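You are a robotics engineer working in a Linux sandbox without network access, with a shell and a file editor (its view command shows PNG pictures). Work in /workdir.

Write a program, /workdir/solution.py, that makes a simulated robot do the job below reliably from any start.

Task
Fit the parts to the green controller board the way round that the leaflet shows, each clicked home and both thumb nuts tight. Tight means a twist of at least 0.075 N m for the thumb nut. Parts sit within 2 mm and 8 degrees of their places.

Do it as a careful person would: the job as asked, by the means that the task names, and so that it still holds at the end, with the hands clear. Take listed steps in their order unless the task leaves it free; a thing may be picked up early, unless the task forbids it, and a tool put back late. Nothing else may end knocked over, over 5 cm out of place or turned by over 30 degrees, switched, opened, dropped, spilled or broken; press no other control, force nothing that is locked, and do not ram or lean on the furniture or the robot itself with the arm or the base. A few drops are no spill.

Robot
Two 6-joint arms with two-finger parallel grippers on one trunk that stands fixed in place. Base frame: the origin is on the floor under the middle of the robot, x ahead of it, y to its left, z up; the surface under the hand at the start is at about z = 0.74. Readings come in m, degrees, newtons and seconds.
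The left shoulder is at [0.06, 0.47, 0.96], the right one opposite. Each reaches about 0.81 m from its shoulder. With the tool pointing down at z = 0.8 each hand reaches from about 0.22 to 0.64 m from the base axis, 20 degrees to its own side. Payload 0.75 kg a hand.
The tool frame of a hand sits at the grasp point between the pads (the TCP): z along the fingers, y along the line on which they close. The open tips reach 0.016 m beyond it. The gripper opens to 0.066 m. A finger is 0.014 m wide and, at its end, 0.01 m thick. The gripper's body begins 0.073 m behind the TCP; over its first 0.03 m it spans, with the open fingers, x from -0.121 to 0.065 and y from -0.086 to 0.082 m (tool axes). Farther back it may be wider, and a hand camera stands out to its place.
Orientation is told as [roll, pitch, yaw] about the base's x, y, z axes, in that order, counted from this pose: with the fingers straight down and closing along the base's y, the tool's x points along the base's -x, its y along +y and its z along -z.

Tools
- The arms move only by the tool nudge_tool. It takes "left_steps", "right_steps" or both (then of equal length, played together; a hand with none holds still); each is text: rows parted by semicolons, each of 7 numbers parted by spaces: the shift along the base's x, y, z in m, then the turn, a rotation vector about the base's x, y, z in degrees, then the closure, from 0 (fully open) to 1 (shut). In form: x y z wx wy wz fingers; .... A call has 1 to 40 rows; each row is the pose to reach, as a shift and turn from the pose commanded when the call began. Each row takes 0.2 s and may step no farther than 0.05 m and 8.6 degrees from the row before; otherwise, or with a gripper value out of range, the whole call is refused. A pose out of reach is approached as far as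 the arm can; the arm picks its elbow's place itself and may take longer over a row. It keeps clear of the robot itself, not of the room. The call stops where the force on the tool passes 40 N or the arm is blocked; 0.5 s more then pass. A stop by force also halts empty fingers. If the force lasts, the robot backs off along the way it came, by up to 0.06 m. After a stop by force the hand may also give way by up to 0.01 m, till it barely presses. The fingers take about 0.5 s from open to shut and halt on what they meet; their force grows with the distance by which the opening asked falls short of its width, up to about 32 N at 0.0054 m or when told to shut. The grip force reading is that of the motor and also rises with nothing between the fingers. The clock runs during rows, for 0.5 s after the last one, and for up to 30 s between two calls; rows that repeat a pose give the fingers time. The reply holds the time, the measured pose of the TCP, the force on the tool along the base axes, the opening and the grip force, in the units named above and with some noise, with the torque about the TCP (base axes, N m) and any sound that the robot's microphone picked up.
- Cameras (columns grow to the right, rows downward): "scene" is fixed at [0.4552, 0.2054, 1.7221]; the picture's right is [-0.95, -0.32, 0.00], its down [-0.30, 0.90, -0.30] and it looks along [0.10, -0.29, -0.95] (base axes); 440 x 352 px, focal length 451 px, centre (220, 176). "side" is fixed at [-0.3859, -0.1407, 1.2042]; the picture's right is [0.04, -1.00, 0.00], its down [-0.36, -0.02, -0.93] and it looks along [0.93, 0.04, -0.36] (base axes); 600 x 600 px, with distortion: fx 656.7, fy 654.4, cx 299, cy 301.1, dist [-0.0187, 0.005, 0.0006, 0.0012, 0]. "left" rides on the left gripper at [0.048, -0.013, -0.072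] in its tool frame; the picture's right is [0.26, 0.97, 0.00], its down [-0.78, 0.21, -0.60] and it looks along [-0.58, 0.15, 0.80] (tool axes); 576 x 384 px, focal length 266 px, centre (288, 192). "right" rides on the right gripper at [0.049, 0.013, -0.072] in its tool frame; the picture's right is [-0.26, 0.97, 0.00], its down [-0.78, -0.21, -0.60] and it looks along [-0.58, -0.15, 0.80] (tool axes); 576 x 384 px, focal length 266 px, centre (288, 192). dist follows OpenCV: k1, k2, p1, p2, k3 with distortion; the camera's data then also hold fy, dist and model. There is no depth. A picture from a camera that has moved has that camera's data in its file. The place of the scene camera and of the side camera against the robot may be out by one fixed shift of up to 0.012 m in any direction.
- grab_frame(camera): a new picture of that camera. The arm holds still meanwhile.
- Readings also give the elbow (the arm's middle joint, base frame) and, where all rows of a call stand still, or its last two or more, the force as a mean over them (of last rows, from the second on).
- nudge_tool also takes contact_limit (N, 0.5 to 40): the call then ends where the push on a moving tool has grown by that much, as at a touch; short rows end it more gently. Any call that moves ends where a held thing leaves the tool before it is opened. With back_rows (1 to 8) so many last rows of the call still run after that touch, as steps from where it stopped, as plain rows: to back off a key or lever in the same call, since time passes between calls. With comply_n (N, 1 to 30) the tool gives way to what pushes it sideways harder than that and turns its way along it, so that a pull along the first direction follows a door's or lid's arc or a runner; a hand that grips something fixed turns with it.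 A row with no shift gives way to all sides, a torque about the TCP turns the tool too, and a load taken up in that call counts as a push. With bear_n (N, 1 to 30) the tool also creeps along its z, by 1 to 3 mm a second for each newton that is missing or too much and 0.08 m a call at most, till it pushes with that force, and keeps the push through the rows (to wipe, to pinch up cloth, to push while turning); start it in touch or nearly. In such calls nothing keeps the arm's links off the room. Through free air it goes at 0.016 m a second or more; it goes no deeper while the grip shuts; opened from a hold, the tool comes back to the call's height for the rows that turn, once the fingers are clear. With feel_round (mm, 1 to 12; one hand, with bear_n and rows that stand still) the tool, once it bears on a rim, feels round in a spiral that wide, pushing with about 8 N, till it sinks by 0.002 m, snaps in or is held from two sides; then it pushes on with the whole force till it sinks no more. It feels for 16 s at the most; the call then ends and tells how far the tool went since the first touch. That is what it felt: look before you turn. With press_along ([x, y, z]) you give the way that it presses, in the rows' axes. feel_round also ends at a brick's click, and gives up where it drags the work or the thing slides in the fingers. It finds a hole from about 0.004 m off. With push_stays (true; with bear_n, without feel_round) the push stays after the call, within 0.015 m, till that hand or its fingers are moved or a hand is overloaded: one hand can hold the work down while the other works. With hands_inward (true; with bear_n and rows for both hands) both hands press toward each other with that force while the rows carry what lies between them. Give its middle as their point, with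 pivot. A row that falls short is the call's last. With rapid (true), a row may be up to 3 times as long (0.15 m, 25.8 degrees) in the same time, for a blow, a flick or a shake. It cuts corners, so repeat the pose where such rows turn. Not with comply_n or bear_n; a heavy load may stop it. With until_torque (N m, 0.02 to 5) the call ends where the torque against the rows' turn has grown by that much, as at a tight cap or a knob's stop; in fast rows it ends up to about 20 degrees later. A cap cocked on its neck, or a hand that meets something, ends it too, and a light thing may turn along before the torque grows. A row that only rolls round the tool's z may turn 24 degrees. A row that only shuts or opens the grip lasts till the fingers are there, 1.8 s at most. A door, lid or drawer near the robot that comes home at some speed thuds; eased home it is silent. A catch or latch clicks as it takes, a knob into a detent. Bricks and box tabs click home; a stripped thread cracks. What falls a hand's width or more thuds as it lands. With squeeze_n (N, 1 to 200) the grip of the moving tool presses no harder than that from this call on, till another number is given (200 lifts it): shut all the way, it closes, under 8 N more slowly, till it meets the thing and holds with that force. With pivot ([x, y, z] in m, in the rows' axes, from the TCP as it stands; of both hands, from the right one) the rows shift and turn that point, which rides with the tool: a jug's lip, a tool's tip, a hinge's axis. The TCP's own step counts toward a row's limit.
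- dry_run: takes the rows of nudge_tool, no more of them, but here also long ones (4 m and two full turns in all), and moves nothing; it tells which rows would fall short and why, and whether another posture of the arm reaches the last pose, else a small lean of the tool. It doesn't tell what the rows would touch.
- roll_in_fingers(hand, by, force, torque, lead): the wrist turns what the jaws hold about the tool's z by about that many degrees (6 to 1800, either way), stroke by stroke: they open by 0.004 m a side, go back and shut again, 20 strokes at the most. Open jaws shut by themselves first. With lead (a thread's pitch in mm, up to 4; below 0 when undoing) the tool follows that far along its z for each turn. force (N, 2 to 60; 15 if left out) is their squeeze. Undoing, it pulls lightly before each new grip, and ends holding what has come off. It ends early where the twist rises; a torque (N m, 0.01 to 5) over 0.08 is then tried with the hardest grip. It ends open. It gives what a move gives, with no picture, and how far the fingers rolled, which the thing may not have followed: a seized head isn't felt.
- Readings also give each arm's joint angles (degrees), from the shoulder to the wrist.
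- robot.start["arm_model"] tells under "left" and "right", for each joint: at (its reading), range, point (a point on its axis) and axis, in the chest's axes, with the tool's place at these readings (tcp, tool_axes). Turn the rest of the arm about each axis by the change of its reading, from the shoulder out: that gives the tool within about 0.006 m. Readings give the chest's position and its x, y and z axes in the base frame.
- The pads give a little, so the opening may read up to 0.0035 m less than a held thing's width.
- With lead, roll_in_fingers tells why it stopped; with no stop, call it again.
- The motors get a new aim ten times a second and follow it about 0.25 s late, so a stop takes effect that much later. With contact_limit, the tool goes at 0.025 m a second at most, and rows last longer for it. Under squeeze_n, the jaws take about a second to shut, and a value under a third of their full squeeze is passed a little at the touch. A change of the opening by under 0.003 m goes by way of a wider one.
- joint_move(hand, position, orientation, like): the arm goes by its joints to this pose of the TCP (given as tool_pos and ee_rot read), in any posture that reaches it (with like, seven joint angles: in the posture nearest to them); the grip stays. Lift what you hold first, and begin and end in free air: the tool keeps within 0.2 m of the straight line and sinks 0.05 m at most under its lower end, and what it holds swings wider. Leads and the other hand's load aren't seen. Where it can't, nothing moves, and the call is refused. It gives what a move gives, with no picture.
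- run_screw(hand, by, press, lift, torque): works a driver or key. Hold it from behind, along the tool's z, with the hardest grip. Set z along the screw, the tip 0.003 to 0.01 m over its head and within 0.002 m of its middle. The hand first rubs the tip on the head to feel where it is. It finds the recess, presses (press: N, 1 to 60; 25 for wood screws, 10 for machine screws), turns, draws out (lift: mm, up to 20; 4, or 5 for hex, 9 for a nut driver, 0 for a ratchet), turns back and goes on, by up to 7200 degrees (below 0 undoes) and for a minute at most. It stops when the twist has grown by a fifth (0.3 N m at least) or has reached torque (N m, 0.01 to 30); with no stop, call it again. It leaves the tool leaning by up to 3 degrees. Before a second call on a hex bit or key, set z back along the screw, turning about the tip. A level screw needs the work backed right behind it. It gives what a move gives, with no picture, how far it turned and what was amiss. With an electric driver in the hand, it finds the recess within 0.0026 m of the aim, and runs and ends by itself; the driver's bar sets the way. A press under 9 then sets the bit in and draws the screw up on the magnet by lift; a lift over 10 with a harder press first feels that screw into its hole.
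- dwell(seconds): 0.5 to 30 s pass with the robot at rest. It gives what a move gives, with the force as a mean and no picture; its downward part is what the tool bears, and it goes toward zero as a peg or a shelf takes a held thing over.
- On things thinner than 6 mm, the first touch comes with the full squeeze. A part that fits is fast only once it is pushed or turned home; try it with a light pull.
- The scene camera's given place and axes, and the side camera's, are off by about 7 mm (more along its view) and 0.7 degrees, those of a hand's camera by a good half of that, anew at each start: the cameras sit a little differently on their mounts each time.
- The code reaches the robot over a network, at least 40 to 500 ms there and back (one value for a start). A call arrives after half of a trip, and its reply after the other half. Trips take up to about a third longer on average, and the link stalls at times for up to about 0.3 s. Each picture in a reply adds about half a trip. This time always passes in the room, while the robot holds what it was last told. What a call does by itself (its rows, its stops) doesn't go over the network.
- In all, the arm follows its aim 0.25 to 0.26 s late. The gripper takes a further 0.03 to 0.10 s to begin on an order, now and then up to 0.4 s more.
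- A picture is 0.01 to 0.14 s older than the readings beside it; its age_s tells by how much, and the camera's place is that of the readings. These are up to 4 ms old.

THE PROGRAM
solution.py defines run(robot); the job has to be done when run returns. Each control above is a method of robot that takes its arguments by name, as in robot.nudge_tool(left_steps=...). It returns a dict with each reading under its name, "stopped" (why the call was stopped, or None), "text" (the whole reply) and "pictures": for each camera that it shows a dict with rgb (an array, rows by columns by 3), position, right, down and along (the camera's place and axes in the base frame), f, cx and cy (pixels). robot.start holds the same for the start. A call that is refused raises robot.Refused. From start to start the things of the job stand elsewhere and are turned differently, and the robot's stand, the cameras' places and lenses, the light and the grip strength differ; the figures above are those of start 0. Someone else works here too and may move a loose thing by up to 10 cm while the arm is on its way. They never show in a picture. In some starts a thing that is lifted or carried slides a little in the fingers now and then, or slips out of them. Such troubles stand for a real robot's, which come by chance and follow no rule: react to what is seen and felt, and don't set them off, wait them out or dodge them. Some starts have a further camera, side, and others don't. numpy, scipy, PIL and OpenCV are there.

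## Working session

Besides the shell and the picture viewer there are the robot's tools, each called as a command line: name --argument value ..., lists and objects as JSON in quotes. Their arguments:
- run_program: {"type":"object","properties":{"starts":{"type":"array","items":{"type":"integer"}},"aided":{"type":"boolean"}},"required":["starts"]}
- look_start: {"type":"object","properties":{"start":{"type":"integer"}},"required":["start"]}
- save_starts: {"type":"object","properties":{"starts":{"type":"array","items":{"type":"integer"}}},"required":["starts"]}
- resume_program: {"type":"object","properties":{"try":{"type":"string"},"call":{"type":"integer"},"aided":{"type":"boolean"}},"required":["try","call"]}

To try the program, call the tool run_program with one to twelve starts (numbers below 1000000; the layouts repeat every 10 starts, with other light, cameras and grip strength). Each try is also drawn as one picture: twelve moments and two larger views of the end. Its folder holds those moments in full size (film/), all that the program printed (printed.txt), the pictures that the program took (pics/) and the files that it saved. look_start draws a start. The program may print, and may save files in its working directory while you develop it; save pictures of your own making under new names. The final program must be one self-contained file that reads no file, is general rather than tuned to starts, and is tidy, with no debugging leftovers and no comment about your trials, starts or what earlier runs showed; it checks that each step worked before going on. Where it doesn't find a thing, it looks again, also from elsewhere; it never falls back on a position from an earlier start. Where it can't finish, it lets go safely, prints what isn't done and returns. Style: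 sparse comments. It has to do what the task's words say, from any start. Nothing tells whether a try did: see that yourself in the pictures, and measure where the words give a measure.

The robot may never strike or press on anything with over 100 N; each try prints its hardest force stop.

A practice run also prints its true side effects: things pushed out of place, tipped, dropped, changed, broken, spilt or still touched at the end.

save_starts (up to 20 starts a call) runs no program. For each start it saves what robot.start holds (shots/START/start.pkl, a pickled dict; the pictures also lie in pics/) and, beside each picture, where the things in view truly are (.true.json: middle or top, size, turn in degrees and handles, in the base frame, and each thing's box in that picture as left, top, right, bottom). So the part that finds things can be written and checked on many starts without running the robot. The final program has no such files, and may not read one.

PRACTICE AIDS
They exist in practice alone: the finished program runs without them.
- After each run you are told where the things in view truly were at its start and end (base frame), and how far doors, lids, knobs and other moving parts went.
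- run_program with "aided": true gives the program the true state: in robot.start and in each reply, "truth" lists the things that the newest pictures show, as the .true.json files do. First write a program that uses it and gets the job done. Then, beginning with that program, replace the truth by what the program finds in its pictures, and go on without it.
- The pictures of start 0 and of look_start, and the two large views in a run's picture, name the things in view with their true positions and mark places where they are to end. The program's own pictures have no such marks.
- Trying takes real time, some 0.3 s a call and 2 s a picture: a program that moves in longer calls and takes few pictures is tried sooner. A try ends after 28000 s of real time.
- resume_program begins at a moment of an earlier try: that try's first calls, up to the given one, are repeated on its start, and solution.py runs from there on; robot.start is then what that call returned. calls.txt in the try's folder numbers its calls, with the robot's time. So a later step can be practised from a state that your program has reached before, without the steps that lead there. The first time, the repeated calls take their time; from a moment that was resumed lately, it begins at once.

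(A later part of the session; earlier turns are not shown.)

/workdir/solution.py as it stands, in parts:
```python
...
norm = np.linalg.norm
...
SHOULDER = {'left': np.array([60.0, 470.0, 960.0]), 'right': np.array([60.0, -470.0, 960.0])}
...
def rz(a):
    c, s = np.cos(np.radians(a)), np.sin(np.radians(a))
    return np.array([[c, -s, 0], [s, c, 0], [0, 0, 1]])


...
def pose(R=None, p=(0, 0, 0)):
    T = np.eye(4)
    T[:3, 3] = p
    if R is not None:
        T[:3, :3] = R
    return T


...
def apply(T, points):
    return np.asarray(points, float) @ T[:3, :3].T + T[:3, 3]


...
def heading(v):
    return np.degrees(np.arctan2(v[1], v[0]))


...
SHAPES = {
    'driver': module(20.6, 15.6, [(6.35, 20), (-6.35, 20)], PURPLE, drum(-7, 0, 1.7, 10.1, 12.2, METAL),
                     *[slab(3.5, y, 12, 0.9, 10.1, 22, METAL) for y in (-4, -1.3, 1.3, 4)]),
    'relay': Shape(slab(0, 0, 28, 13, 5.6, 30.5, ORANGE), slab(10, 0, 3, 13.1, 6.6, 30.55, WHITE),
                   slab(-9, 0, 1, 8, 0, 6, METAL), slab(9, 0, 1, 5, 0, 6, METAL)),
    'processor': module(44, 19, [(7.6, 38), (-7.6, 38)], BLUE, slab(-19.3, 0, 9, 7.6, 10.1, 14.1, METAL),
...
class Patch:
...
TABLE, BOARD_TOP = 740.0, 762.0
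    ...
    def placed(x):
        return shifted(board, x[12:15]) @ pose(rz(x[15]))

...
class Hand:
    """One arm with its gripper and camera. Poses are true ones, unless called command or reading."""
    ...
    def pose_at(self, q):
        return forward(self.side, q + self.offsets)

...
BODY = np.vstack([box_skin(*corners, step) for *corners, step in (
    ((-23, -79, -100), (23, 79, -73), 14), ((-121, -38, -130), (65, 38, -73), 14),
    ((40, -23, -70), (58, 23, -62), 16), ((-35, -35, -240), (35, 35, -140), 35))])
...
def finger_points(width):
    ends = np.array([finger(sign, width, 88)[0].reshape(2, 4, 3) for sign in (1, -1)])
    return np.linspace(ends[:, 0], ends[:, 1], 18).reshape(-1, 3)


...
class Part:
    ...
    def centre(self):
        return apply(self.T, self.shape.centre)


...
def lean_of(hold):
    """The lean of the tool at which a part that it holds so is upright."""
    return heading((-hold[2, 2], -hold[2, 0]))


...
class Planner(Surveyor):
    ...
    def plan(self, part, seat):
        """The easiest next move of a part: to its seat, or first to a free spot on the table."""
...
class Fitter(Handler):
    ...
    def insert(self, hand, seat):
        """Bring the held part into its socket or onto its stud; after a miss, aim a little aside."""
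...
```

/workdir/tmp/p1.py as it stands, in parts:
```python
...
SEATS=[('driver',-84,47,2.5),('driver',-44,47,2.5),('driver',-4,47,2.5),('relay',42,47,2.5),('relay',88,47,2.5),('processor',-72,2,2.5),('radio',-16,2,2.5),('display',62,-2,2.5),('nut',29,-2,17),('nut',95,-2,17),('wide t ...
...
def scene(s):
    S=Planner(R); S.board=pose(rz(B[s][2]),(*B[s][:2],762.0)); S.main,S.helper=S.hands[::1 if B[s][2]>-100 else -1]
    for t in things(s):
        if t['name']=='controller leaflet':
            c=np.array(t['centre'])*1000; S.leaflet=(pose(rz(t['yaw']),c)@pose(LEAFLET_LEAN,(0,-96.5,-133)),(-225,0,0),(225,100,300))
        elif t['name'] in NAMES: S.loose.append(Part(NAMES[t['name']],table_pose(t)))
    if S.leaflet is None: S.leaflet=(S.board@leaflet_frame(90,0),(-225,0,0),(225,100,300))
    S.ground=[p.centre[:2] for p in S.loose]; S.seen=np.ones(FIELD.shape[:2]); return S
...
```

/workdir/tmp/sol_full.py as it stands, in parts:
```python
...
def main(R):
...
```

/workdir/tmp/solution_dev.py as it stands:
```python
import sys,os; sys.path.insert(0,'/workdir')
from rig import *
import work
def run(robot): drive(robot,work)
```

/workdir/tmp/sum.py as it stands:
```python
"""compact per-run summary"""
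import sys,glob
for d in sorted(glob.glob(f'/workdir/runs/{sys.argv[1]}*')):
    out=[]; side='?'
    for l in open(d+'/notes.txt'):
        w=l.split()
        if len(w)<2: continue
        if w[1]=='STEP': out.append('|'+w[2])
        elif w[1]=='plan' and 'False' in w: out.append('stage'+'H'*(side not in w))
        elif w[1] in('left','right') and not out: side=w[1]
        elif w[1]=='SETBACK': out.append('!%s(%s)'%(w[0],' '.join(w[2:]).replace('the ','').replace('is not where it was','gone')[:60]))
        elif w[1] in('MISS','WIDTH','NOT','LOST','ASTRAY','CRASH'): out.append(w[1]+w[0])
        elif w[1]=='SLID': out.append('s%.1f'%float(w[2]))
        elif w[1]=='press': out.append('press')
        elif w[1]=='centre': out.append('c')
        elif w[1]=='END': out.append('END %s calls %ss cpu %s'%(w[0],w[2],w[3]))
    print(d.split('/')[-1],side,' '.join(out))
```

```bash
cd /workdir; cat > tmp/p2.py <<'EOF'
"""planner on made-up layouts"""
import sys; sys.path.insert(0,'/workdir'); sys.path.insert(0,'/workdir/tmp')
from p1 import *
PTS=np.vstack([BODY,finger_points(30)])
def passes(hand,aims):
    for a,b in zip(aims,aims[1:]):
        for q in np.linspace(a,b,5):
            p=apply(hand.pose_at(q),PTS)
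            if ((p[:,0]<186)&(p[:,2]>775)&(p[:,2]<840)).any() or ((p[:,0]<170)&(p[:,2]<925)&(p[:,2]>780)).any(): return False
    return True
Hand.passes=passes
def made(seed):
    rng=np.random.default_rng(seed); s=[0,3,4,6,9,5,6,1][seed%8]
    S=scene(s); S.loose=[]
    if S.main.side=='left' and seed%16>7:
        d=pose(None,(rng.choice([-50,50]),0,0)); S.board=d@S.board; S.leaflet=(d@S.leaflet[0],*S.leaflet[1:])
    for name,*_ in SEATS:
        sh=SHAPES[name]; r=norm(sh.high[:2]-sh.low[:2])/2
        while True:
            x,y=rng.uniform(-300,320),rng.uniform(-258,45); p=apply(S.board,(x,y,0))[:2]
            if max(abs(x)-118,abs(y)-76)<r+10 or p[0]<176+r or norm(p)>711 or min(norm(p-SHOULDER[h][:2]) for h in SHOULDER)>722: continue
            if any(norm(p-o.centre[:2])<r+norm(o.shape.high[:2]-o.shape.low[:2])/2+12 for o in S.loose): continue
            break
        S.loose.append(Part(name,pose(rz(rng.uniform(0,360)),(*p,TABLE))))
    S.ground=[p.centre[:2] for p in S.loose]; return s,S
def chain(S,out):
    for name,*p in SEATS:
        seat=S.board@pose(None,p)
        for k in range(4):
            pl,q=min([(S.plan(q,seat),q) for q in S.loose if q.name==name],key=lambda c:c[0].cost)
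            if pl.cost>20 or k>1: out.append('%s%s:%.1f/%d k%d @%s yaw %d'%('' if pl.final else pl.hand.side[0].upper()+'>',name,pl.cost,lean_of(pl.grasp.hold) if pl.grasp else 0,k,q.centre[:2].round(),heading(q.T[:3,0])))
            if pl.cost==np.inf: S.loose.remove(q); break
            q.T=pl.goal
            if pl.final: S.loose.remove(q); S.placed[len(S.placed)]=q; break
if __name__=='__main__':
  for seed in range(int(sys.argv[1]),int(sys.argv[2])):
    s,S=made(seed); t0=time.time(); out=[]; chain(S,out)
    print(seed,'L%d'%s,'%.0fs'%(time.time()-t0),' | '.join(out),flush=True)
EOF
(OMP_NUM_THREADS=1 OPENBLAS_NUM_THREADS=1 nice -n 15 timeout 3000 python tmp/p2.py 0 64 > tmp/p2.out 2>&1 &) ; sleep 45; cat tmp/p2.out; cp tmp/solution_dev.py solution.py
```

```text
0 L0 14s 
1 L3 25s 
2 L4 4s 
```

run_program --starts '[216,226,236,243,253,211,219,212,218,214]' --aided true

```text
start 216: the program ran to its end; ended at 3230 s after 1670 calls; force stops 14, the hardest at 40 N; side effects: none; picture: runs/038_start216/film.png
truly, at the start (base frame, m): driver module middle [0.492, 0.08, 0.751], turned -92.0 degrees; driver module middle [0.646, 0.133, 0.751], turned 119.0 degrees; driver module middle [0.406, -0.036, 0.751], turned 177.0 degrees; plug-in relay middle [0.317, -0.345, 0.755], turned 60.0 degrees; plug-in relay middle [0.285, -0.151, 0.755], turned 147.0 degrees; processor module middle [0.505, -0.076, 0.747], turned -4.0 degrees; radio module middle [0.45, -0.335, 0.751], turned 116.0 degrees; wide terminal block middle [0.475, -0.029, 0.751], turned -27.0 degrees; narrow terminal block middle [0.462, 0.035, 0.751], turned 157.0 degrees; cartridge fuse middle [0.499, -0.291, 0.751], turned -162.0 degrees; display module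 middle [0.584, 0.074, 0.748], turned -97.0 degrees; thumb nut middle [0.533, -0.033, 0.746], turned 122.0 degrees; thumb nut middle [0.523, 0.124, 0.746], turned 31.0 degrees; push-on knob middle [0.43, -0.122, 0.748], turned 145.0 degrees; brown mailer left inner wall middle [0.157, -0.388, 0.741], turned to -0.0 degrees (shut 90.0, open 0.0); controller leaflet middle [0.644, -0.351, 0.873], turned -134.0 degrees
truly, at the end (base frame, m): driver module middle [0.62, -0.186, 0.775], turned -135.0 degrees; driver module middle [0.648, -0.158, 0.774], turned -135.0 degrees; driver module middle [0.676, -0.13, 0.775], turned -135.0 degrees; plug-in relay middle [0.555, -0.251, 0.78], turned -136.0 degrees; plug-in relay middle [0.587, -0.219, 0.781], turned -136.0 degrees; processor module middle [0.636, -0.106, 0.772], turned -135.0 degrees; radio module middle [0.597, -0.146, 0.775], turned -135.0 degrees; wide terminal block middle [0.607, -0.063, 0.774], turned -135.0 degrees; narrow terminal block middle [0.573, -0.097, 0.774], turned -135.0 degrees; cartridge fuse middle [0.47, -0.05, 0.746], turned 69.0 degrees; display module middle [0.538, -0.199, 0.772], turned -135.0 degrees; thumb nut middle [0.562, -0.175, 0.781], turned 80.0 degrees; thumb nut middle [0.243, -0.585, 0.749], turned 51.0 degrees; push-on knob middle [0.495, -0.177, 0.778], turned 130.0 degrees; brown mailer left inner wall middle [0.157, -0.388, 0.742], turned to -0.0 degrees (shut 90.0, open 0.0); brown mailer left back ear middle [0.158, -0.487, 0.741], turned to 0.0 degrees (shut 90.0, open 0.0)
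truly, parts that move: brown mailer left inner wall turns from 90 (shut) to 0 (open) degrees: -0 at the start, -0 to -0 on the way, -0 at the end; brown mailer left back ear turns from 90 (shut) to 0 (open) degrees: 0 at the start, 0 to 0 on the way, 0 at the end; brown mailer left wall top turns from 90 (shut) to 0 (open) degrees: -0 at the start, -0 to -0 on the way, -0 at the end; brown mailer left lid wing turns from 90 (shut) to 0 (open) degrees: 0 at the start, 0 to 0 on the way, 0 at the end; brown mailer left outer wall turns from 90 (shut) to 0 (open) degrees: 0 at the start, 0 to 0 on the way, 0 at the end
Not done: the nut at (95, -2); the arm stopped short: stopped in row 5 (right hand): the force on the tool passed its limit at 40 N (the readings are from after the stop); the commanded pose is now the measured one.

start 226: the program ran to its end; ended at 1734 s after 1089 calls; force stops 0; side effects: none; picture: runs/038_start226/film.png
truly, at the start (base frame, m): driver module middle [0.492, 0.08, 0.751], turned -92.0 degrees; driver module middle [0.646, 0.133, 0.751], turned 119.0 degrees; driver module middle [0.406, -0.036, 0.751], turned 177.0 degrees; plug-in relay middle [0.317, -0.345, 0.755], turned 60.0 degrees; plug-in relay middle [0.285, -0.152, 0.755], turned 147.0 degrees; processor module middle [0.505, -0.076, 0.747], turned -4.0 degrees; radio module middle [0.45, -0.335, 0.751], turned 116.0 degrees; wide terminal block middle [0.475, -0.029, 0.751], turned -27.0 degrees; narrow terminal block middle [0.462, 0.035, 0.751], turned 157.0 degrees; cartridge fuse middle [0.499, -0.291, 0.751], turned -163.0 degrees; display module middle [0.584, 0.074, 0.748], turned -97.0 degrees; thumb nut middle [0.533, -0.033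, 0.746], turned 122.0 degrees; thumb nut middle [0.523, 0.124, 0.746], turned 31.0 degrees; push-on knob middle [0.43, -0.122, 0.748], turned 145.0 degrees; controller leaflet middle [0.644, -0.352, 0.873], turned -134.0 degrees; brown mailer left inner wall middle [0.156, -0.388, 0.741], turned to -0.0 degrees (shut 90.0, open 0.0)
truly, at the end (base frame, m): driver module middle [0.62, -0.186, 0.775], turned -135.0 degrees; driver module middle [0.648, -0.158, 0.774], turned -135.0 degrees; driver module middle [0.677, -0.13, 0.775], turned -135.0 degrees; plug-in relay middle [0.555, -0.252, 0.781], turned -135.0 degrees; plug-in relay middle [0.587, -0.219, 0.78], turned -135.0 degrees; processor module middle [0.637, -0.106, 0.772], turned -135.0 degrees; radio module middle [0.597, -0.146, 0.775], turned -135.0 degrees; wide terminal block middle [0.607, -0.063, 0.774], turned -135.0 degrees; narrow terminal block middle [0.573, -0.097, 0.774], turned -135.0 degrees; cartridge fuse middle [0.537, -0.135, 0.773], turned -135.0 degrees; display module middle [0.538, -0.199, 0.773], turned -135.0 degrees; thumb nut middle [0.562, -0.175, 0.781], turned 88.0 degrees; thumb nut middle [0.515, -0.222, 0.781], turned -7.0 degrees; push-on knob middle [0.495, -0.177, 0.778], turned 131.0 degrees; brown mailer left inner wall middle [0.156, -0.388, 0.741], turned to -0.0 degrees (shut 90.0, open 0.0); brown mailer left back ear middle [0.158, -0.487, 0.741], turned to 0.0 degrees (shut 90.0, open 0.0)
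truly, parts that move: brown mailer left inner wall turns from 90 (shut) to 0 (open) degrees: -0 at the start, -0 to -0 on the way, -0 at the end; brown mailer left back ear turns from 90 (shut) to 0 (open) degrees: 0 at the start, 0 to 0 on the way, 0 at the end; brown mailer left wall top turns from 90 (shut) to 0 (open) degrees: -0 at the start, -0 to -0 on the way, -0 at the end
All parts are home and both nuts are tight.

start 236: the program ran to its end; ended at 2027 s after 1075 calls; force stops 0; side effects: none; picture: runs/038_start236/film.png
truly, at the start (base frame, m): driver module middle [0.492, 0.08, 0.751], turned -92.0 degrees; driver module middle [0.646, 0.133, 0.751], turned 119.0 degrees; driver module middle [0.406, -0.036, 0.751], turned 177.0 degrees; plug-in relay middle [0.317, -0.345, 0.755], turned 60.0 degrees; plug-in relay middle [0.285, -0.152, 0.755], turned 147.0 degrees; processor module middle [0.505, -0.076, 0.747], turned -4.0 degrees; radio module middle [0.45, -0.335, 0.751], turned 116.0 degrees; wide terminal block middle [0.475, -0.029, 0.751], turned -27.0 degrees; narrow terminal block middle [0.462, 0.035, 0.751], turned 157.0 degrees; cartridge fuse middle [0.499, -0.291, 0.751], turned -163.0 degrees; display module middle [0.584, 0.074, 0.748], turned -97.0 degrees; thumb nut middle [0.533, -0.033, 0.746], turned 122.0 degrees; thumb nut middle [0.523, 0.124, 0.746], turned 31.0 degrees; push-on knob middle [0.43, -0.122, 0.748], turned 145.0 degrees; controller leaflet middle [0.644, -0.352, 0.873], turned -134.0 degrees; brown mailer left lid wing middle [0.203, -0.545, 0.741], turned to 0.0 degrees (shut 90.0, open 0.0)
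truly, at the end (base frame, m): driver module middle [0.676, -0.13, 0.774], turned -135.0 degrees; driver module middle [0.648, -0.158, 0.775], turned -135.0 degrees; driver module middle [0.619, -0.187, 0.775], turned -135.0 degrees; plug-in relay middle [0.555, -0.252, 0.78], turned -135.0 degrees; plug-in relay middle [0.587, -0.219, 0.78], turned -135.0 degrees; processor module middle [0.637, -0.106, 0.773], turned -135.0 degrees; radio module middle [0.596, -0.146, 0.776], turned -135.0 degrees; wide terminal block middle [0.607, -0.063, 0.774], turned -135.0 degrees; narrow terminal block middle [0.573, -0.097, 0.774], turned -136.0 degrees; cartridge fuse middle [0.537, -0.135, 0.773], turned -136.0 degrees; display module middle [0.539, -0.198, 0.772], turned -135.0 degrees; thumb nut middle [0.562, -0.175, 0.781], turned 87.0 degrees; thumb nut middle [0.515, -0.222, 0.781], turned -51.0 degrees; push-on knob middle [0.495, -0.177, 0.778], turned 130.0 degrees; brown mailer left inner wall middle [0.156, -0.388, 0.741], turned to -0.0 degrees (shut 90.0, open 0.0); brown mailer left lid wing middle [0.203, -0.545, 0.741], turned to 0.0 degrees (shut 90.0, open 0.0)
truly, parts that move: brown mailer left lid wing turns from 90 (shut) to 0 (open) degrees: 0 at the start, 0 to 0 on the way, 0 at the end; brown mailer left inner wall turns from 90 (shut) to 0 (open) degrees: -0 at the start, -0 to -0 on the way, -0 at the end; brown mailer left wall top turns from 90 (shut) to 0 (open) degrees: -0 at the start, -0 to -0 on the way, -0 at the end; brown mailer left outer wall turns from 90 (shut) to 0 (open) degrees: -0 at the start, -0 to -0 on the way, -0 at the end
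All parts are home and both nuts are tight.

start 243: the program ran to its end; ended at 2249 s after 1821 calls; force stops 0; side effects: none; picture: runs/038_start243/film.png
truly, at the start (base frame, m): driver module middle [0.516, 0.002, 0.751], turned -172.0 degrees; driver module middle [0.365, -0.158, 0.751], turned 116.0 degrees; driver module middle [0.51, 0.122, 0.751], turned -176.0 degrees; plug-in relay middle [0.31, -0.084, 0.755], turned -23.0 degrees; plug-in relay middle [0.193, -0.32, 0.755], turned -32.0 degrees; processor module middle [0.651, -0.075, 0.747], turned 86.0 degrees; radio module middle [0.274, -0.293, 0.751], turned -55.0 degrees; wide terminal block middle [0.345, -0.254, 0.751], turned -11.0 degrees; narrow terminal block middle [0.303, -0.171, 0.751], turned 22.0 degrees; cartridge fuse middle [0.262, -0.16, 0.751], turned 163.0 degrees; display module middle [0.421, -0.071, 0.748], turned -129.0 degrees; thumb nut middle [0.252, -0.26, 0.746], turned -27.0 degrees; thumb nut middle [0.397, -0.027, 0.746], turned -155.0 degrees; push-on knob middle [0.21, -0.13, 0.748], turned -39.0 degrees; controller leaflet middle [0.563, -0.387, 0.873], turned -144.0 degrees; mailer leaflet middle [0.204, -0.809, 0.873], turned -135.0 degrees
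truly, at the end (base frame, m): driver module middle [0.542, -0.194, 0.775], turned -136.0 degrees; driver module middle [0.57, -0.165, 0.775], turned -135.0 degrees; driver module middle [0.514, -0.222, 0.774], turned -135.0 degrees; plug-in relay middle [0.481, -0.255, 0.78], turned -135.0 degrees; plug-in relay middle [0.448, -0.287, 0.781], turned -135.0 degrees; processor module middle [0.531, -0.141, 0.772], turned -136.0 degrees; radio module middle [0.491, -0.181, 0.777], turned -136.0 degrees; wide terminal block middle [0.501, -0.098, 0.774], turned -136.0 degrees; narrow terminal block middle [0.467, -0.132, 0.774], turned -135.0 degrees; cartridge fuse middle [0.431, -0.17, 0.773], turned -135.0 degrees; display module middle [0.432, -0.234, 0.773], turned -135.0 degrees; thumb nut middle [0.409, -0.257, 0.781], turned -10.0 degrees; thumb nut middle [0.456, -0.21, 0.781], turned -171.0 degrees; push-on knob middle [0.389, -0.212, 0.778], turned 6.0 degrees; controller leaflet middle [0.563, -0.387, 0.873], turned -144.0 degrees
truly, parts that move: brown mailer tuck flap turns from 90 (shut) to 0 (open) degrees: -0 at the start, -0 to -0 on the way, -0 at the end
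All parts are home and both nuts are tight.

start 253: the program ran to its end; ended at 1820 s after 1372 calls; force stops 0; side effects: none; picture: runs/038_start253/film.png
truly, at the start (base frame, m): driver module middle [0.516, 0.002, 0.751], turned -172.0 degrees; driver module middle [0.365, -0.158, 0.751], turned 116.0 degrees; driver module middle [0.51, 0.122, 0.751], turned -176.0 degrees; plug-in relay middle [0.31, -0.084, 0.755], turned -23.0 degrees; plug-in relay middle [0.193, -0.32, 0.755], turned -32.0 degrees; processor module middle [0.651, -0.075, 0.747], turned 86.0 degrees; radio module middle [0.274, -0.293, 0.751], turned -55.0 degrees; wide terminal block middle [0.345, -0.254, 0.751], turned -11.0 degrees; narrow terminal block middle [0.303, -0.171, 0.751], turned 22.0 degrees; cartridge fuse middle [0.262, -0.16, 0.751], turned 163.0 degrees; display module middle [0.421, -0.071, 0.748], turned -129.0 degrees; thumb nut middle [0.252, -0.26, 0.746], turned -27.0 degrees; thumb nut middle [0.397, -0.027, 0.746], turned -155.0 degrees; push-on knob middle [0.21, -0.13, 0.748], turned -39.0 degrees; controller leaflet middle [0.563, -0.387, 0.873], turned -144.0 degrees; mailer leaflet middle [0.204, -0.809, 0.873], turned -135.0 degrees
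truly, at the end (base frame, m): driver module middle [0.542, -0.194, 0.775], turned -135.0 degrees; driver module middle [0.57, -0.165, 0.775], turned -135.0 degrees; driver module middle [0.513, -0.222, 0.774], turned -135.0 degrees; plug-in relay middle [0.481, -0.254, 0.78], turned -135.0 degrees; plug-in relay middle [0.449, -0.287, 0.78], turned -135.0 degrees; processor module middle [0.531, -0.141, 0.772], turned -135.0 degrees; radio module middle [0.489, -0.182, 0.777], turned -135.0 degrees; wide terminal block middle [0.501, -0.098, 0.774], turned -135.0 degrees; narrow terminal block middle [0.467, -0.132, 0.774], turned -135.0 degrees; cartridge fuse middle [0.431, -0.17, 0.773], turned -135.0 degrees; display module middle [0.432, -0.234, 0.773], turned -135.0 degrees; thumb nut middle [0.409, -0.257, 0.781], turned 18.0 degrees; thumb nut middle [0.456, -0.21, 0.781], turned -179.0 degrees; push-on knob middle [0.389, -0.212, 0.778], turned 6.0 degrees; controller leaflet middle [0.563, -0.387, 0.873], turned -144.0 degrees
All parts are home and both nuts are tight.

start 211: the program ran to its end; ended at 1656 s after 1044 calls; force stops 0; side effects: none; picture: runs/038_start211/film.png
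truly, at the start (base frame, m): driver module middle [0.568, 0.033, 0.751], turned -101.0 degrees; driver module middle [0.508, -0.048, 0.751], turned 128.0 degrees; driver module middle [0.486, 0.014, 0.751], turned -145.0 degrees; plug-in relay middle [0.445, -0.166, 0.755], turned 0.0 degrees; plug-in relay middle [0.34, -0.239, 0.755], turned -167.0 degrees; processor module middle [0.408, -0.358, 0.747], turned 107.0 degrees; radio module middle [0.629, -0.066, 0.751], turned -112.0 degrees; wide terminal block middle [0.543, 0.124, 0.751], turned -150.0 degrees; narrow terminal block middle [0.304, -0.37, 0.751], turned -176.0 degrees; cartridge fuse middle [0.291, -0.137, 0.751], turned -82.0 degrees; display module middle [0.395, -0.091, 0.748], turned 142.0 degrees; thumb nut middle [0.466, -0.124, 0.746], turned -97.0 degrees; thumb nut middle [0.534, 0.073, 0.746], turned -177.0 degrees; push-on knob middle [0.324, -0.194, 0.748], turned -116.0 degrees; controller leaflet middle [0.597, -0.4, 0.873], turned -133.0 degrees
truly, at the end (base frame, m): driver module middle [0.549, -0.257, 0.775], turned -136.0 degrees; driver module middle [0.577, -0.229, 0.775], turned -135.0 degrees; driver module middle [0.605, -0.201, 0.775], turned -135.0 degrees; plug-in relay middle [0.484, -0.322, 0.78], turned -135.0 degrees; plug-in relay middle [0.517, -0.29, 0.78], turned -135.0 degrees; processor module middle [0.566, -0.177, 0.773], turned -135.0 degrees; radio module middle [0.526, -0.217, 0.776], turned -136.0 degrees; wide terminal block middle [0.536, -0.134, 0.774], turned -136.0 degrees; narrow terminal block middle [0.502, -0.168, 0.774], turned -135.0 degrees; cartridge fuse middle [0.466, -0.206, 0.773], turned -136.0 degrees; display module middle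 [0.468, -0.269, 0.773], turned -135.0 degrees; thumb nut middle [0.491, -0.246, 0.781], turned -112.0 degrees; thumb nut middle [0.444, -0.292, 0.781], turned 72.0 degrees; push-on knob middle [0.424, -0.248, 0.778], turned -118.0 degrees; controller leaflet middle [0.597, -0.4, 0.873], turned -133.0 degrees
truly, parts that move: brown mailer left lid wing turns from 90 (shut) to 0 (open) degrees: 0 at the start, 0 to 0 on the way, 0 at the end; brown mailer left inner wall turns from 90 (shut) to 0 (open) degrees: -0 at the start, -0 to -0 on the way, -0 at the end
All parts are home and both nuts are tight.

start 219: the program ran to its end; ended at 1797 s after 941 calls; force stops 0; side effects: none; picture: runs/038_start219/film.png
truly, at the start (base frame, m): driver module middle [0.552, 0.095, 0.751], turned 176.0 degrees; driver module middle [0.393, -0.105, 0.751], turned 28.0 degrees; driver module middle [0.407, -0.04, 0.751], turned 172.0 degrees; plug-in relay middle [0.37, -0.263, 0.755], turned -21.0 degrees; plug-in relay middle [0.564, -0.058, 0.755], turned -117.0 degrees; processor module middle [0.613, 0.089, 0.747], turned -128.0 degrees; radio module middle [0.309, -0.073, 0.751], turned 27.0 degrees; wide terminal block middle [0.406, -0.181, 0.751], turned -114.0 degrees; narrow terminal block middle [0.396, 0.018, 0.751], turned -106.0 degrees; cartridge fuse middle [0.324, -0.185, 0.751], turned -41.0 degrees; display module middle [0.513, 0.016, 0.748], turned 132.0 degrees; thumb nut middle [0.452, -0.328, 0.746], turned 53.0 degrees; thumb nut middle [0.44, -0.136, 0.746], turned -133.0 degrees; push-on knob middle [0.352, -0.306, 0.748], turned 166.0 degrees; controller leaflet middle [0.705, -0.347, 0.873], turned -138.0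 degrees
truly, at the end (base frame, m): driver module middle [0.612, -0.194, 0.775], turned -135.0 degrees; driver module middle [0.584, -0.222, 0.775], turned -135.0 degrees; driver module middle [0.641, -0.166, 0.775], turned -135.0 degrees; plug-in relay middle [0.552, -0.255, 0.78], turned -136.0 degrees; plug-in relay middle [0.519, -0.287, 0.78], turned -136.0 degrees; processor module middle [0.601, -0.141, 0.772], turned -135.0 degrees; radio module middle [0.561, -0.181, 0.777], turned -135.0 degrees; wide terminal block middle [0.571, -0.098, 0.774], turned -135.0 degrees; narrow terminal block middle [0.537, -0.132, 0.774], turned -136.0 degrees; cartridge fuse middle [0.502, -0.17, 0.773], turned -135.0 degrees; display module middle [0.503, -0.234, 0.773], turned -134.0 degrees; thumb nut middle [0.48, -0.257, 0.781], turned 60.0 degrees; thumb nut middle [0.526, -0.21, 0.781], turned -159.0 degrees; push-on knob middle [0.459, -0.213, 0.778], turned 171.0 degrees
truly, parts that move: brown mailer left back ear turns from 90 (shut) to 0 (open) degrees: 0 at the start, 0 to 0 on the way, 0 at the end
All parts are home and both nuts are tight.

start 212: the program ran to its end; ended at 1360 s after 917 calls; force stops 0; side effects: none; picture: runs/038_start212/film.png
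truly, at the start (base frame, m): driver module middle [0.37, -0.098, 0.751], turned 178.0 degrees; driver module middle [0.674, -0.132, 0.751], turned 91.0 degrees; driver module middle [0.599, -0.089, 0.751], turned -16.0 degrees; plug-in relay middle [0.314, -0.152, 0.755], turned 119.0 degrees; plug-in relay middle [0.284, -0.251, 0.755], turned -22.0 degrees; processor module middle [0.57, 0.089, 0.747], turned -102.0 degrees; radio module middle [0.259, -0.127, 0.751], turned -111.0 degrees; wide terminal block middle [0.321, -0.463, 0.751], turned -18.0 degrees; narrow terminal block middle [0.373, -0.044, 0.751], turned 159.0 degrees; cartridge fuse middle [0.47, 0.037, 0.751], turned 101.0 degrees; display module middle [0.447, -0.1, 0.748], turned 146.0 degrees; thumb nut middle [0.55, -0.036, 0.746], turned 66.0 degrees; thumb nut middle [0.579, 0.008, 0.746], turned -136.0 degrees; push-on knob middle [0.372, -0.336, 0.748], turned 85.0 degrees; controller leaflet middle [0.589, -0.477, 0.873], turned -141.0 degrees
truly, at the end (base frame, m): driver module middle [0.606, -0.201, 0.775], turned -135.0 degrees; driver module middle [0.549, -0.257, 0.775], turned -135.0 degrees; driver module middle [0.577, -0.229, 0.774], turned -135.0 degrees; plug-in relay middle [0.517, -0.29, 0.78], turned -136.0 degrees; plug-in relay middle [0.484, -0.323, 0.781], turned -135.0 degrees; processor module middle [0.566, -0.177, 0.771], turned -135.0 degrees; radio module middle [0.526, -0.217, 0.777], turned -135.0 degrees; wide terminal block middle [0.536, -0.134, 0.774], turned -135.0 degrees; narrow terminal block middle [0.502, -0.168, 0.774], turned -135.0 degrees; cartridge fuse middle [0.466, -0.205, 0.773], turned -135.0 degrees; display module middle [0.468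, -0.269, 0.773], turned -135.0 degrees; thumb nut middle [0.491, -0.246, 0.781], turned 112.0 degrees; thumb nut middle [0.444, -0.292, 0.781], turned -91.0 degrees; push-on knob middle [0.424, -0.248, 0.778], turned 90.0 degrees; controller leaflet middle [0.589, -0.477, 0.873], turned -141.0 degrees
truly, parts that move: brown mailer left lid wing turns from 90 (shut) to 0 (open) degrees: 0 at the start, 0 to 0 on the way, 0 at the end; brown mailer left inner wall turns from 90 (shut) to 0 (open) degrees: -0 at the start, -0 to -0 on the way, -0 at the end; brown mailer left back ear turns from 90 (shut) to 0 (open) degrees: 0 at the start, 0 to 0 on the way, 0 at the end
All parts are home and both nuts are tight.

start 218: the program ran to its end; ended at 4436 s after 1854 calls; force stops 0; side effects: none; picture: runs/038_start218/film.png
truly, at the start (base frame, m): driver module middle [0.608, -0.099, 0.751], turned -154.0 degrees; driver module middle [0.559, -0.029, 0.751], turned -14.0 degrees; driver module middle [0.641, -0.06, 0.751], turned 7.0 degrees; plug-in relay middle [0.405, -0.356, 0.755], turned 133.0 degrees; plug-in relay middle [0.449, -0.08, 0.755], turned -23.0 degrees; processor module middle [0.663, -0.128, 0.747], turned -22.0 degrees; radio module middle [0.523, 0.111, 0.751], turned 130.0 degrees; wide terminal block middle [0.441, 0.006, 0.751], turned 0.0 degrees; narrow terminal block middle [0.575, 0.016, 0.751], turned -25.0 degrees; cartridge fuse middle [0.49, -0.069, 0.751], turned -74.0 degrees; display module middle [0.317, -0.153, 0.748], turned -67.0 degrees; thumb nut middle [0.326, -0.049, 0.746], turned 143.0 degrees; thumb nut middle [0.347, -0.086, 0.746], turned -63.0 degrees; push-on knob middle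 [0.376, -0.218, 0.748], turned -8.0 degrees; controller leaflet middle [0.593, -0.444, 0.873], turned -151.0 degrees
truly, at the end (base frame, m): driver module middle [0.606, -0.201, 0.775], turned -136.0 degrees; driver module middle [0.577, -0.229, 0.775], turned -135.0 degrees; driver module middle [0.689, -0.097, 0.751], turned -3.0 degrees; plug-in relay middle [0.517, -0.29, 0.78], turned -135.0 degrees; plug-in relay middle [0.484, -0.322, 0.781], turned -135.0 degrees; processor module middle [0.566, -0.177, 0.772], turned -135.0 degrees; radio module middle [0.526, -0.216, 0.777], turned -136.0 degrees; wide terminal block middle [0.536, -0.134, 0.774], turned -136.0 degrees; narrow terminal block middle [0.502, -0.168, 0.774], turned -135.0 degrees; cartridge fuse middle [0.466, -0.205, 0.773], turned 46.0 degrees; display module middle [0.468, -0.269, 0.773], turned -135.0 degrees; thumb nut middle [0.491, -0.246, 0.781], turned 107.0 degrees; thumb nut middle [0.444, -0.292, 0.781], turned -104.0 degrees; push-on knob middle [0.424, -0.248, 0.778], turned -24.0 degrees; controller leaflet middle [0.593, -0.444, 0.873], turned -151.0 degrees
truly, parts that move: brown mailer left lid wing turns from 90 (shut) to 0 (open) degrees: 0 at the start, 0 to 0 on the way, 0 at the end; brown mailer left inner wall turns from 90 (shut) to 0 (open) degrees: -0 at the start, -0 to -0 on the way, -0 at the end; brown mailer tuck flap turns from 90 (shut) to 0 (open) degrees: -0 at the start, -0 to -0 on the way, -0 at the end; brown mailer lid turns from 90 (shut) to 0 (open) degrees: -0 at the start, -0 to -0 on the way, -0 at the end
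Not done: the driver at (-4, 47); the driver is not where it was.

start 214: the program ran to its end; ended at 1326 s after 884 calls; force stops 0; side effects: none; picture: runs/038_start214/film.png
truly, at the start (base frame, m): driver module middle [0.318, 0.097, 0.751], turned -118.0 degrees; driver module middle [0.33, 0.391, 0.751], turned -133.0 degrees; driver module middle [0.319, 0.344, 0.751], turned -28.0 degrees; plug-in relay middle [0.53, -0.056, 0.755], turned 58.0 degrees; plug-in relay middle [0.298, 0.139, 0.755], turned -89.0 degrees; processor module middle [0.509, 0.485, 0.747], turned 77.0 degrees; radio module middle [0.388, 0.323, 0.751], turned -112.0 degrees; wide terminal block middle [0.421, 0.377, 0.751], turned 121.0 degrees; narrow terminal block middle [0.423, 0.449, 0.751], turned 81.0 degrees; cartridge fuse middle [0.406, 0.274, 0.751], turned -26.0 degrees; display module middle [0.382, 0.023, 0.748], turned -146.0 degrees; thumb nut middle [0.368, 0.156, 0.746], turned 97.0 degrees; thumb nut middle [0.36, 0.277, 0.746], turned 177.0 degrees; push-on knob middle [0.395, 0.113, 0.748], turned -9.0 degrees; brown mailer left inner wall middle [0.385, -0.263, 0.741], turned to -0.0 degrees (shut 90.0, open 0.0); brown mailer left wall top middle [0.385, -0.292, 0.741], turned to -0.0 degrees (shut 90.0, open 0.0)
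truly, at the end (base frame, m): driver module middle [0.57, 0.287, 0.775], turned -90.0 degrees; driver module middle [0.57, 0.246, 0.775], turned -90.0 degrees; driver module middle [0.57, 0.206, 0.776], turned -90.0 degrees; plug-in relay middle [0.57, 0.115, 0.78], turned -89.0 degrees; plug-in relay middle [0.57, 0.161, 0.78], turned -90.0 degrees; processor module middle [0.525, 0.275, 0.772], turned -90.0 degrees; radio module middle [0.525, 0.218, 0.776], turned -87.0 degrees; wide terminal block middle [0.473, 0.285, 0.774], turned -90.0 degrees; narrow terminal block middle [0.473, 0.237, 0.774], turned -90.0 degrees; cartridge fuse middle [0.475, 0.185, 0.773], turned 90.0 degrees; display module middle [0.521, 0.141, 0.772], turned -90.0 degrees; thumb nut middle [0.521, 0.108, 0.781], turned 106.0 degrees; thumb nut middle [0.521, 0.174, 0.781], turned -173.0 degrees; push-on knob middle [0.475, 0.125, 0.778], turned -19.0 degrees; brown mailer left front ear middle [0.314, -0.333, 0.741], turned to -0.0 degrees (shut 90.0, open 0.0); brown mailer front wall middle [0.313, -0.427, 0.741], turned to 0.0 degrees (shut 90.0, open 0.0)
truly, parts that move: brown mailer left inner wall turns from 90 (shut) to 0 (open) degrees: -0 at the start, -0 to -0 on the way, -0 at the end; brown mailer left wall top turns from 90 (shut) to 0 (open) degrees: -0 at the start, -0 to -0 on the way, -0 at the end; brown mailer left front ear turns from 90 (shut) to 0 (open) degrees: -0 at the start, -0 to -0 on the way, -0 at the end; brown mailer front wall turns from 90 (shut) to 0 (open) degrees: 0 at the start, 0 to 0 on the way, 0 at the end; brown mailer left outer wall turns from 90 (shut) to 0 (open) degrees: -0 at the start, -0 to -0 on the way, -0 at the end
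All parts are home and both nuts are tight.
```

```bash
cd /workdir; cp tmp/solution_built1.py solution.py; python tmp/sum.py 038 | cut -c1-1500; grep -v "s $" tmp/p2.out | cut -c1-200; wc -l tmp/p2.out
```

```text
038_start211 right |0 |1 |2 stage |3 |4 |5 press press |6 stage |7 |8 c c c c |9 stage MISS736 MISS750 c c c |10 stageH |11 |12 |13 !989(knob gone) END 1044 calls 1656s cpu 88
038_start212 right |0 |1 |2 stage |3 |4 |5 stageH !312(processor gone) press |6 |7 |8 stage c c |9 stage c c c |10 |11 |12 press |13 END 917 calls 1360s cpu 95
038_start214 left |0 |1 s2.8 |2 |3 |4 stage s2.8 |5 press |6 s3.0 |7 |8 c c c c |9 c c c c c c c c |10 |11 |12 |13 s1.7 END 884 calls 1326s cpu 71
038_start216 right |0 |1 stageH |2 stageH |3 |4 |5 stage s2.3 !376(arm stopped short: stopped in row 3 (right hand): held thing) LOST378 press |6 press |7 stageH s4.1 |8 stage s1.7 c c c c c c c c |9 stageH !763(arm stopped short: stopped in row 9 (right hand): held thing) LOST764 !844(no nut was found) |10 stage s1.2 press |11 stage !971(fingers did not get round narrow terminal) |12 |13 s2.6 |9 !1100(nut gone) !1130(nut gone) !1146(nut gone) !1169(nut gone) !1197(nut gone) !1233(nut gone) !1265(nut gone) !1282(nut gone) !1295(nut gone) stage !1345(nut gone) stage !1383(nut gone) stage !1437(nut gone) stage !1488(nut gone) stage !1556(nut gone) |9 stage !1614(arm stopped short: stopped in row 4 (right hand): force on t) !1617(arm stopped short: stopped in row 4 (right hand): force on t) !1620(arm stopped short: stopped in row 4 (right hand): force on t) !1623(arm stopped short: stopped in row 4 (right hand): force on t) !1626(arm stopped short: stopped in row 4 (right hand): force on t) !1629(arm stopped short: stopped in row 4 (right hand): force on t) !1632(arm stopped short: stopped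 in row 4 (right hand): force on t) !1635(arm stopped short: stopped in row 5 (right hand): force on t) !1638(arm stopped short: stopped in row 4 (right hand): force on t) !1641(arm stopped short: stopped in row 4 (right hand): force on t) !1644(arm stopped short: stopped in row 4 (right hand): force on t) !1647(arm stopped short: stopped in row 4 (right hand): force on t) !1650(arm stopped sho
038_start218 right |0 |1 |2 !128(driver gone) stage !134(driver is out of reach) stage !146(driver is out of reach) stage !173(driver is out of reach) stage !218(driver is out of reach) !248(driver gone) !266(driver gone) !318(driver gone) !381(driver gone) !415(driver gone) !485(driver gone) press |3 |4 |5 stage s3.5 |6 stageH |7 |8 c |9 c c |10 |11 stage s0.9 |12 !1089(fuse gone) |13 |2 ASTRAY1164 !1176(driver gone) stage !1191(driver is out of reach) stage !1206(driver is out of reach) stage !1240(driver is out of reach) !1263(driver gone) !1290(driver gone) !1310(driver gone) stage !1363(driver is out of reach) !1409(driver gone) !1440(driver gone) !1481(driver gone) stage !1500(driver is out of reach) stage !1507(driver is out of reach) |2 stage !1522(driver is out of reach) stage !1537(driver is out of reach) stage !1548(driver is out of reach) !1566(driver gone) stage !1601(driver is out of reach) stage !1617(driver is out of reach) stage !1662(driver is out of reach) !1692(driver gone) !1717(driver gone) !1737(driver gone) !1784(driver gone) stage !1810(driver is out of reach) !1819(driver gone) !1852(driver gone) END 1854 calls 4436s cpu 1548
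038_start219 right |0 |1 !93(driver gone) stageH stageH |2 |3 |4 stage |5 stageH |6 press |7 stageH |8 c c c c c c c |9 c c |10 |11 |12 |13 END 941 calls 1796s cpu 88
038_start226 right |0 |1 stageH press press |2 stageH |3 |4 |5 stage |6 press |7 stageH |8 stage c c c c c |9 stageH c |10 stage press |11 stage |12 !1027(fuse gone) |13 END 1089 calls 1734s cpu 109
038_start236 right |0 stage |1 stageH |2 |3 |4 |5 stage |6 press |7 stageH |8 stage c c c c c c |9 stageH c c c |10 stage press |11 stage press |12 !1009(fuse gone) |13 END 1075 calls 2026s cpu 121
038_start243 right |0 |1 |2 stageH !160(driver gone) |3 |4 stage s3.0 MISS332 s2.2 |5 stage s2.5 |6 |7 |8 c c |9 s6.0 !686(arm stopped short: stopped in row 3 (right hand): held thing) LOST688 c c |10 |11 |12 s2.1 |13 !928(knob gone) !956(knob gone) !981(knob gone) !1011(knob gone) !1068(knob gone) !1123(knob gone) !1154(knob gone) !1179(knob gone) !1197(knob gone) !1236(knob gone) !1264(knob gone) stage !1277(knob is out of reach) !1286(knob gone) !1308(knob gone) |13 !1350(knob gone) !1391(knob gone) !1448(knob gone) stage !1473(knob gone) !1511(knob gone) !1537(knob gone) !1569(knob gone) !1589(knob gone) !1624(knob gone) !1648(knob gone) !1680(knob gone) !1719(knob gone) !1744(knob gone) !1762(knob gone) |13 END 1821 calls 2249s cpu 344
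038_start253 right |0 |1 |2 stageH |3 |4 stage |5 stage |6 press |7 |8 c c |9 c c |10 |11 |12 s2.0 |13 !897(knob gone) !949(knob gone) !983(knob gone) !1017(knob gone) !1040(knob gone) !1060(knob gone) !1087(knob gone) !1111(knob gone) !1144(knob gone) !1165(knob gone) !1240(knob gone) !1259(knob gone) !1279(knob gone) stage !1313(knob gone) |13 END 1372 calls 1820s cpu 235
10 L4 26s L>nut:91.7/36 k0 @[550. -16.] yaw 122 | nut:82.6/-12 k1 @[431.   3.] yaw 140 | L>wide terminal:24.4/36 k0 @[612.  26.] yaw -69
12 L9 45s R>driver:inf/0 k0 @[ 671. -109.] yaw 68
13 L5 18s L>nut:90.4/21 k0 @[540.  40.] yaw -161 | nut:82.6/-12 k1 @[431.   3.] yaw 180
20 L9 18s R>nut:inf/0 k0 @[655. -67.] yaw 38
24 L0 22s R>display:inf/0 k0 @[ 224. -233.] yaw 95
25 L3 36s R>knob:inf/0 k0 @[ 198. -310.] yaw 80
26 L4 2s nut:82.4/-12 k0 @[334. 436.] yaw -74
29 L5 21s L>nut:93.1/42 k0 @[ 499. -100.] yaw -139 | nut:82.4/-12 k1 @[407.  75.] yaw -100
32 L0 26s R>wide terminal:inf/0 k0 @[ 202. -187.] yaw 59
36 L9 17s R>knob:inf/0 k0 @[641. -51.] yaw 129
39 L1 19s R>nut:inf/0 k0 @[ 193. -194.] yaw -159
41 L3 28s nut:33221.9/54 k0 @[ 191. -252.] yaw 118 | R>fuse:inf/0 k0 @[ 200. -127.] yaw 90
45 L5 11s nut:83.1/-12 k0 @[529.  54.] yaw -65
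46 L6 22s R>display:inf/0 k0 @[628.  55.] yaw 47
49 L3 37s nut:33221.9/54 k0 @[ 192. -290.] yaw 53
52 L9 19s R>driver:inf/0 k0 @[ 674. -106.] yaw -37
54 L6 20s L>driver:24.1/42 k0 @[627.  30.] yaw 28
56 L0 6s R>display:inf/0 k0 @[ 221. -305.] yaw 72
58 L4 14s nut:82.5/-12 k0 @[417. 322.] yaw -83
63 L1 32s R>radio:inf/0 k0 @[ 202. -353.] yaw 175
64 tmp/p2.out
```

```bash
cd /workdir && ls && wc -l src/*.py && cmp solution.py tmp/solution_built1.py && echo same_as_built1; ls runs | tail -20
```

```text
__pycache__
bmap.py
bmap2.py
bmap3.py
bmap4.py
bmap5.py
build.py
calib.py
carve.py
crops.py
dev.py
fing.py
fing2.py
mont.py
pdata.py
pics
plot.py
pshow.py
rig.py
runs
sh2.py
shots
show.py
solution.py
src
start0
tmp
vis.py
xh.py
  219 src/board.py
  122 src/geometry.py
  206 src/hand.py
  165 src/match.py
  205 src/plan.py
  199 src/scene.py
  101 src/shapes.py
  274 src/survey.py
   87 src/view.py
  488 src/work.py
 2066 total
same_as_built1
035_start206
035_start207
035_start208
035_start209
036_start203
036_start204
037_start203
037_start213
037_start223
037_start233
038_start211
038_start212
038_start214
038_start216
038_start218
038_start219
038_start226
038_start236
038_start243
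038_start253
```

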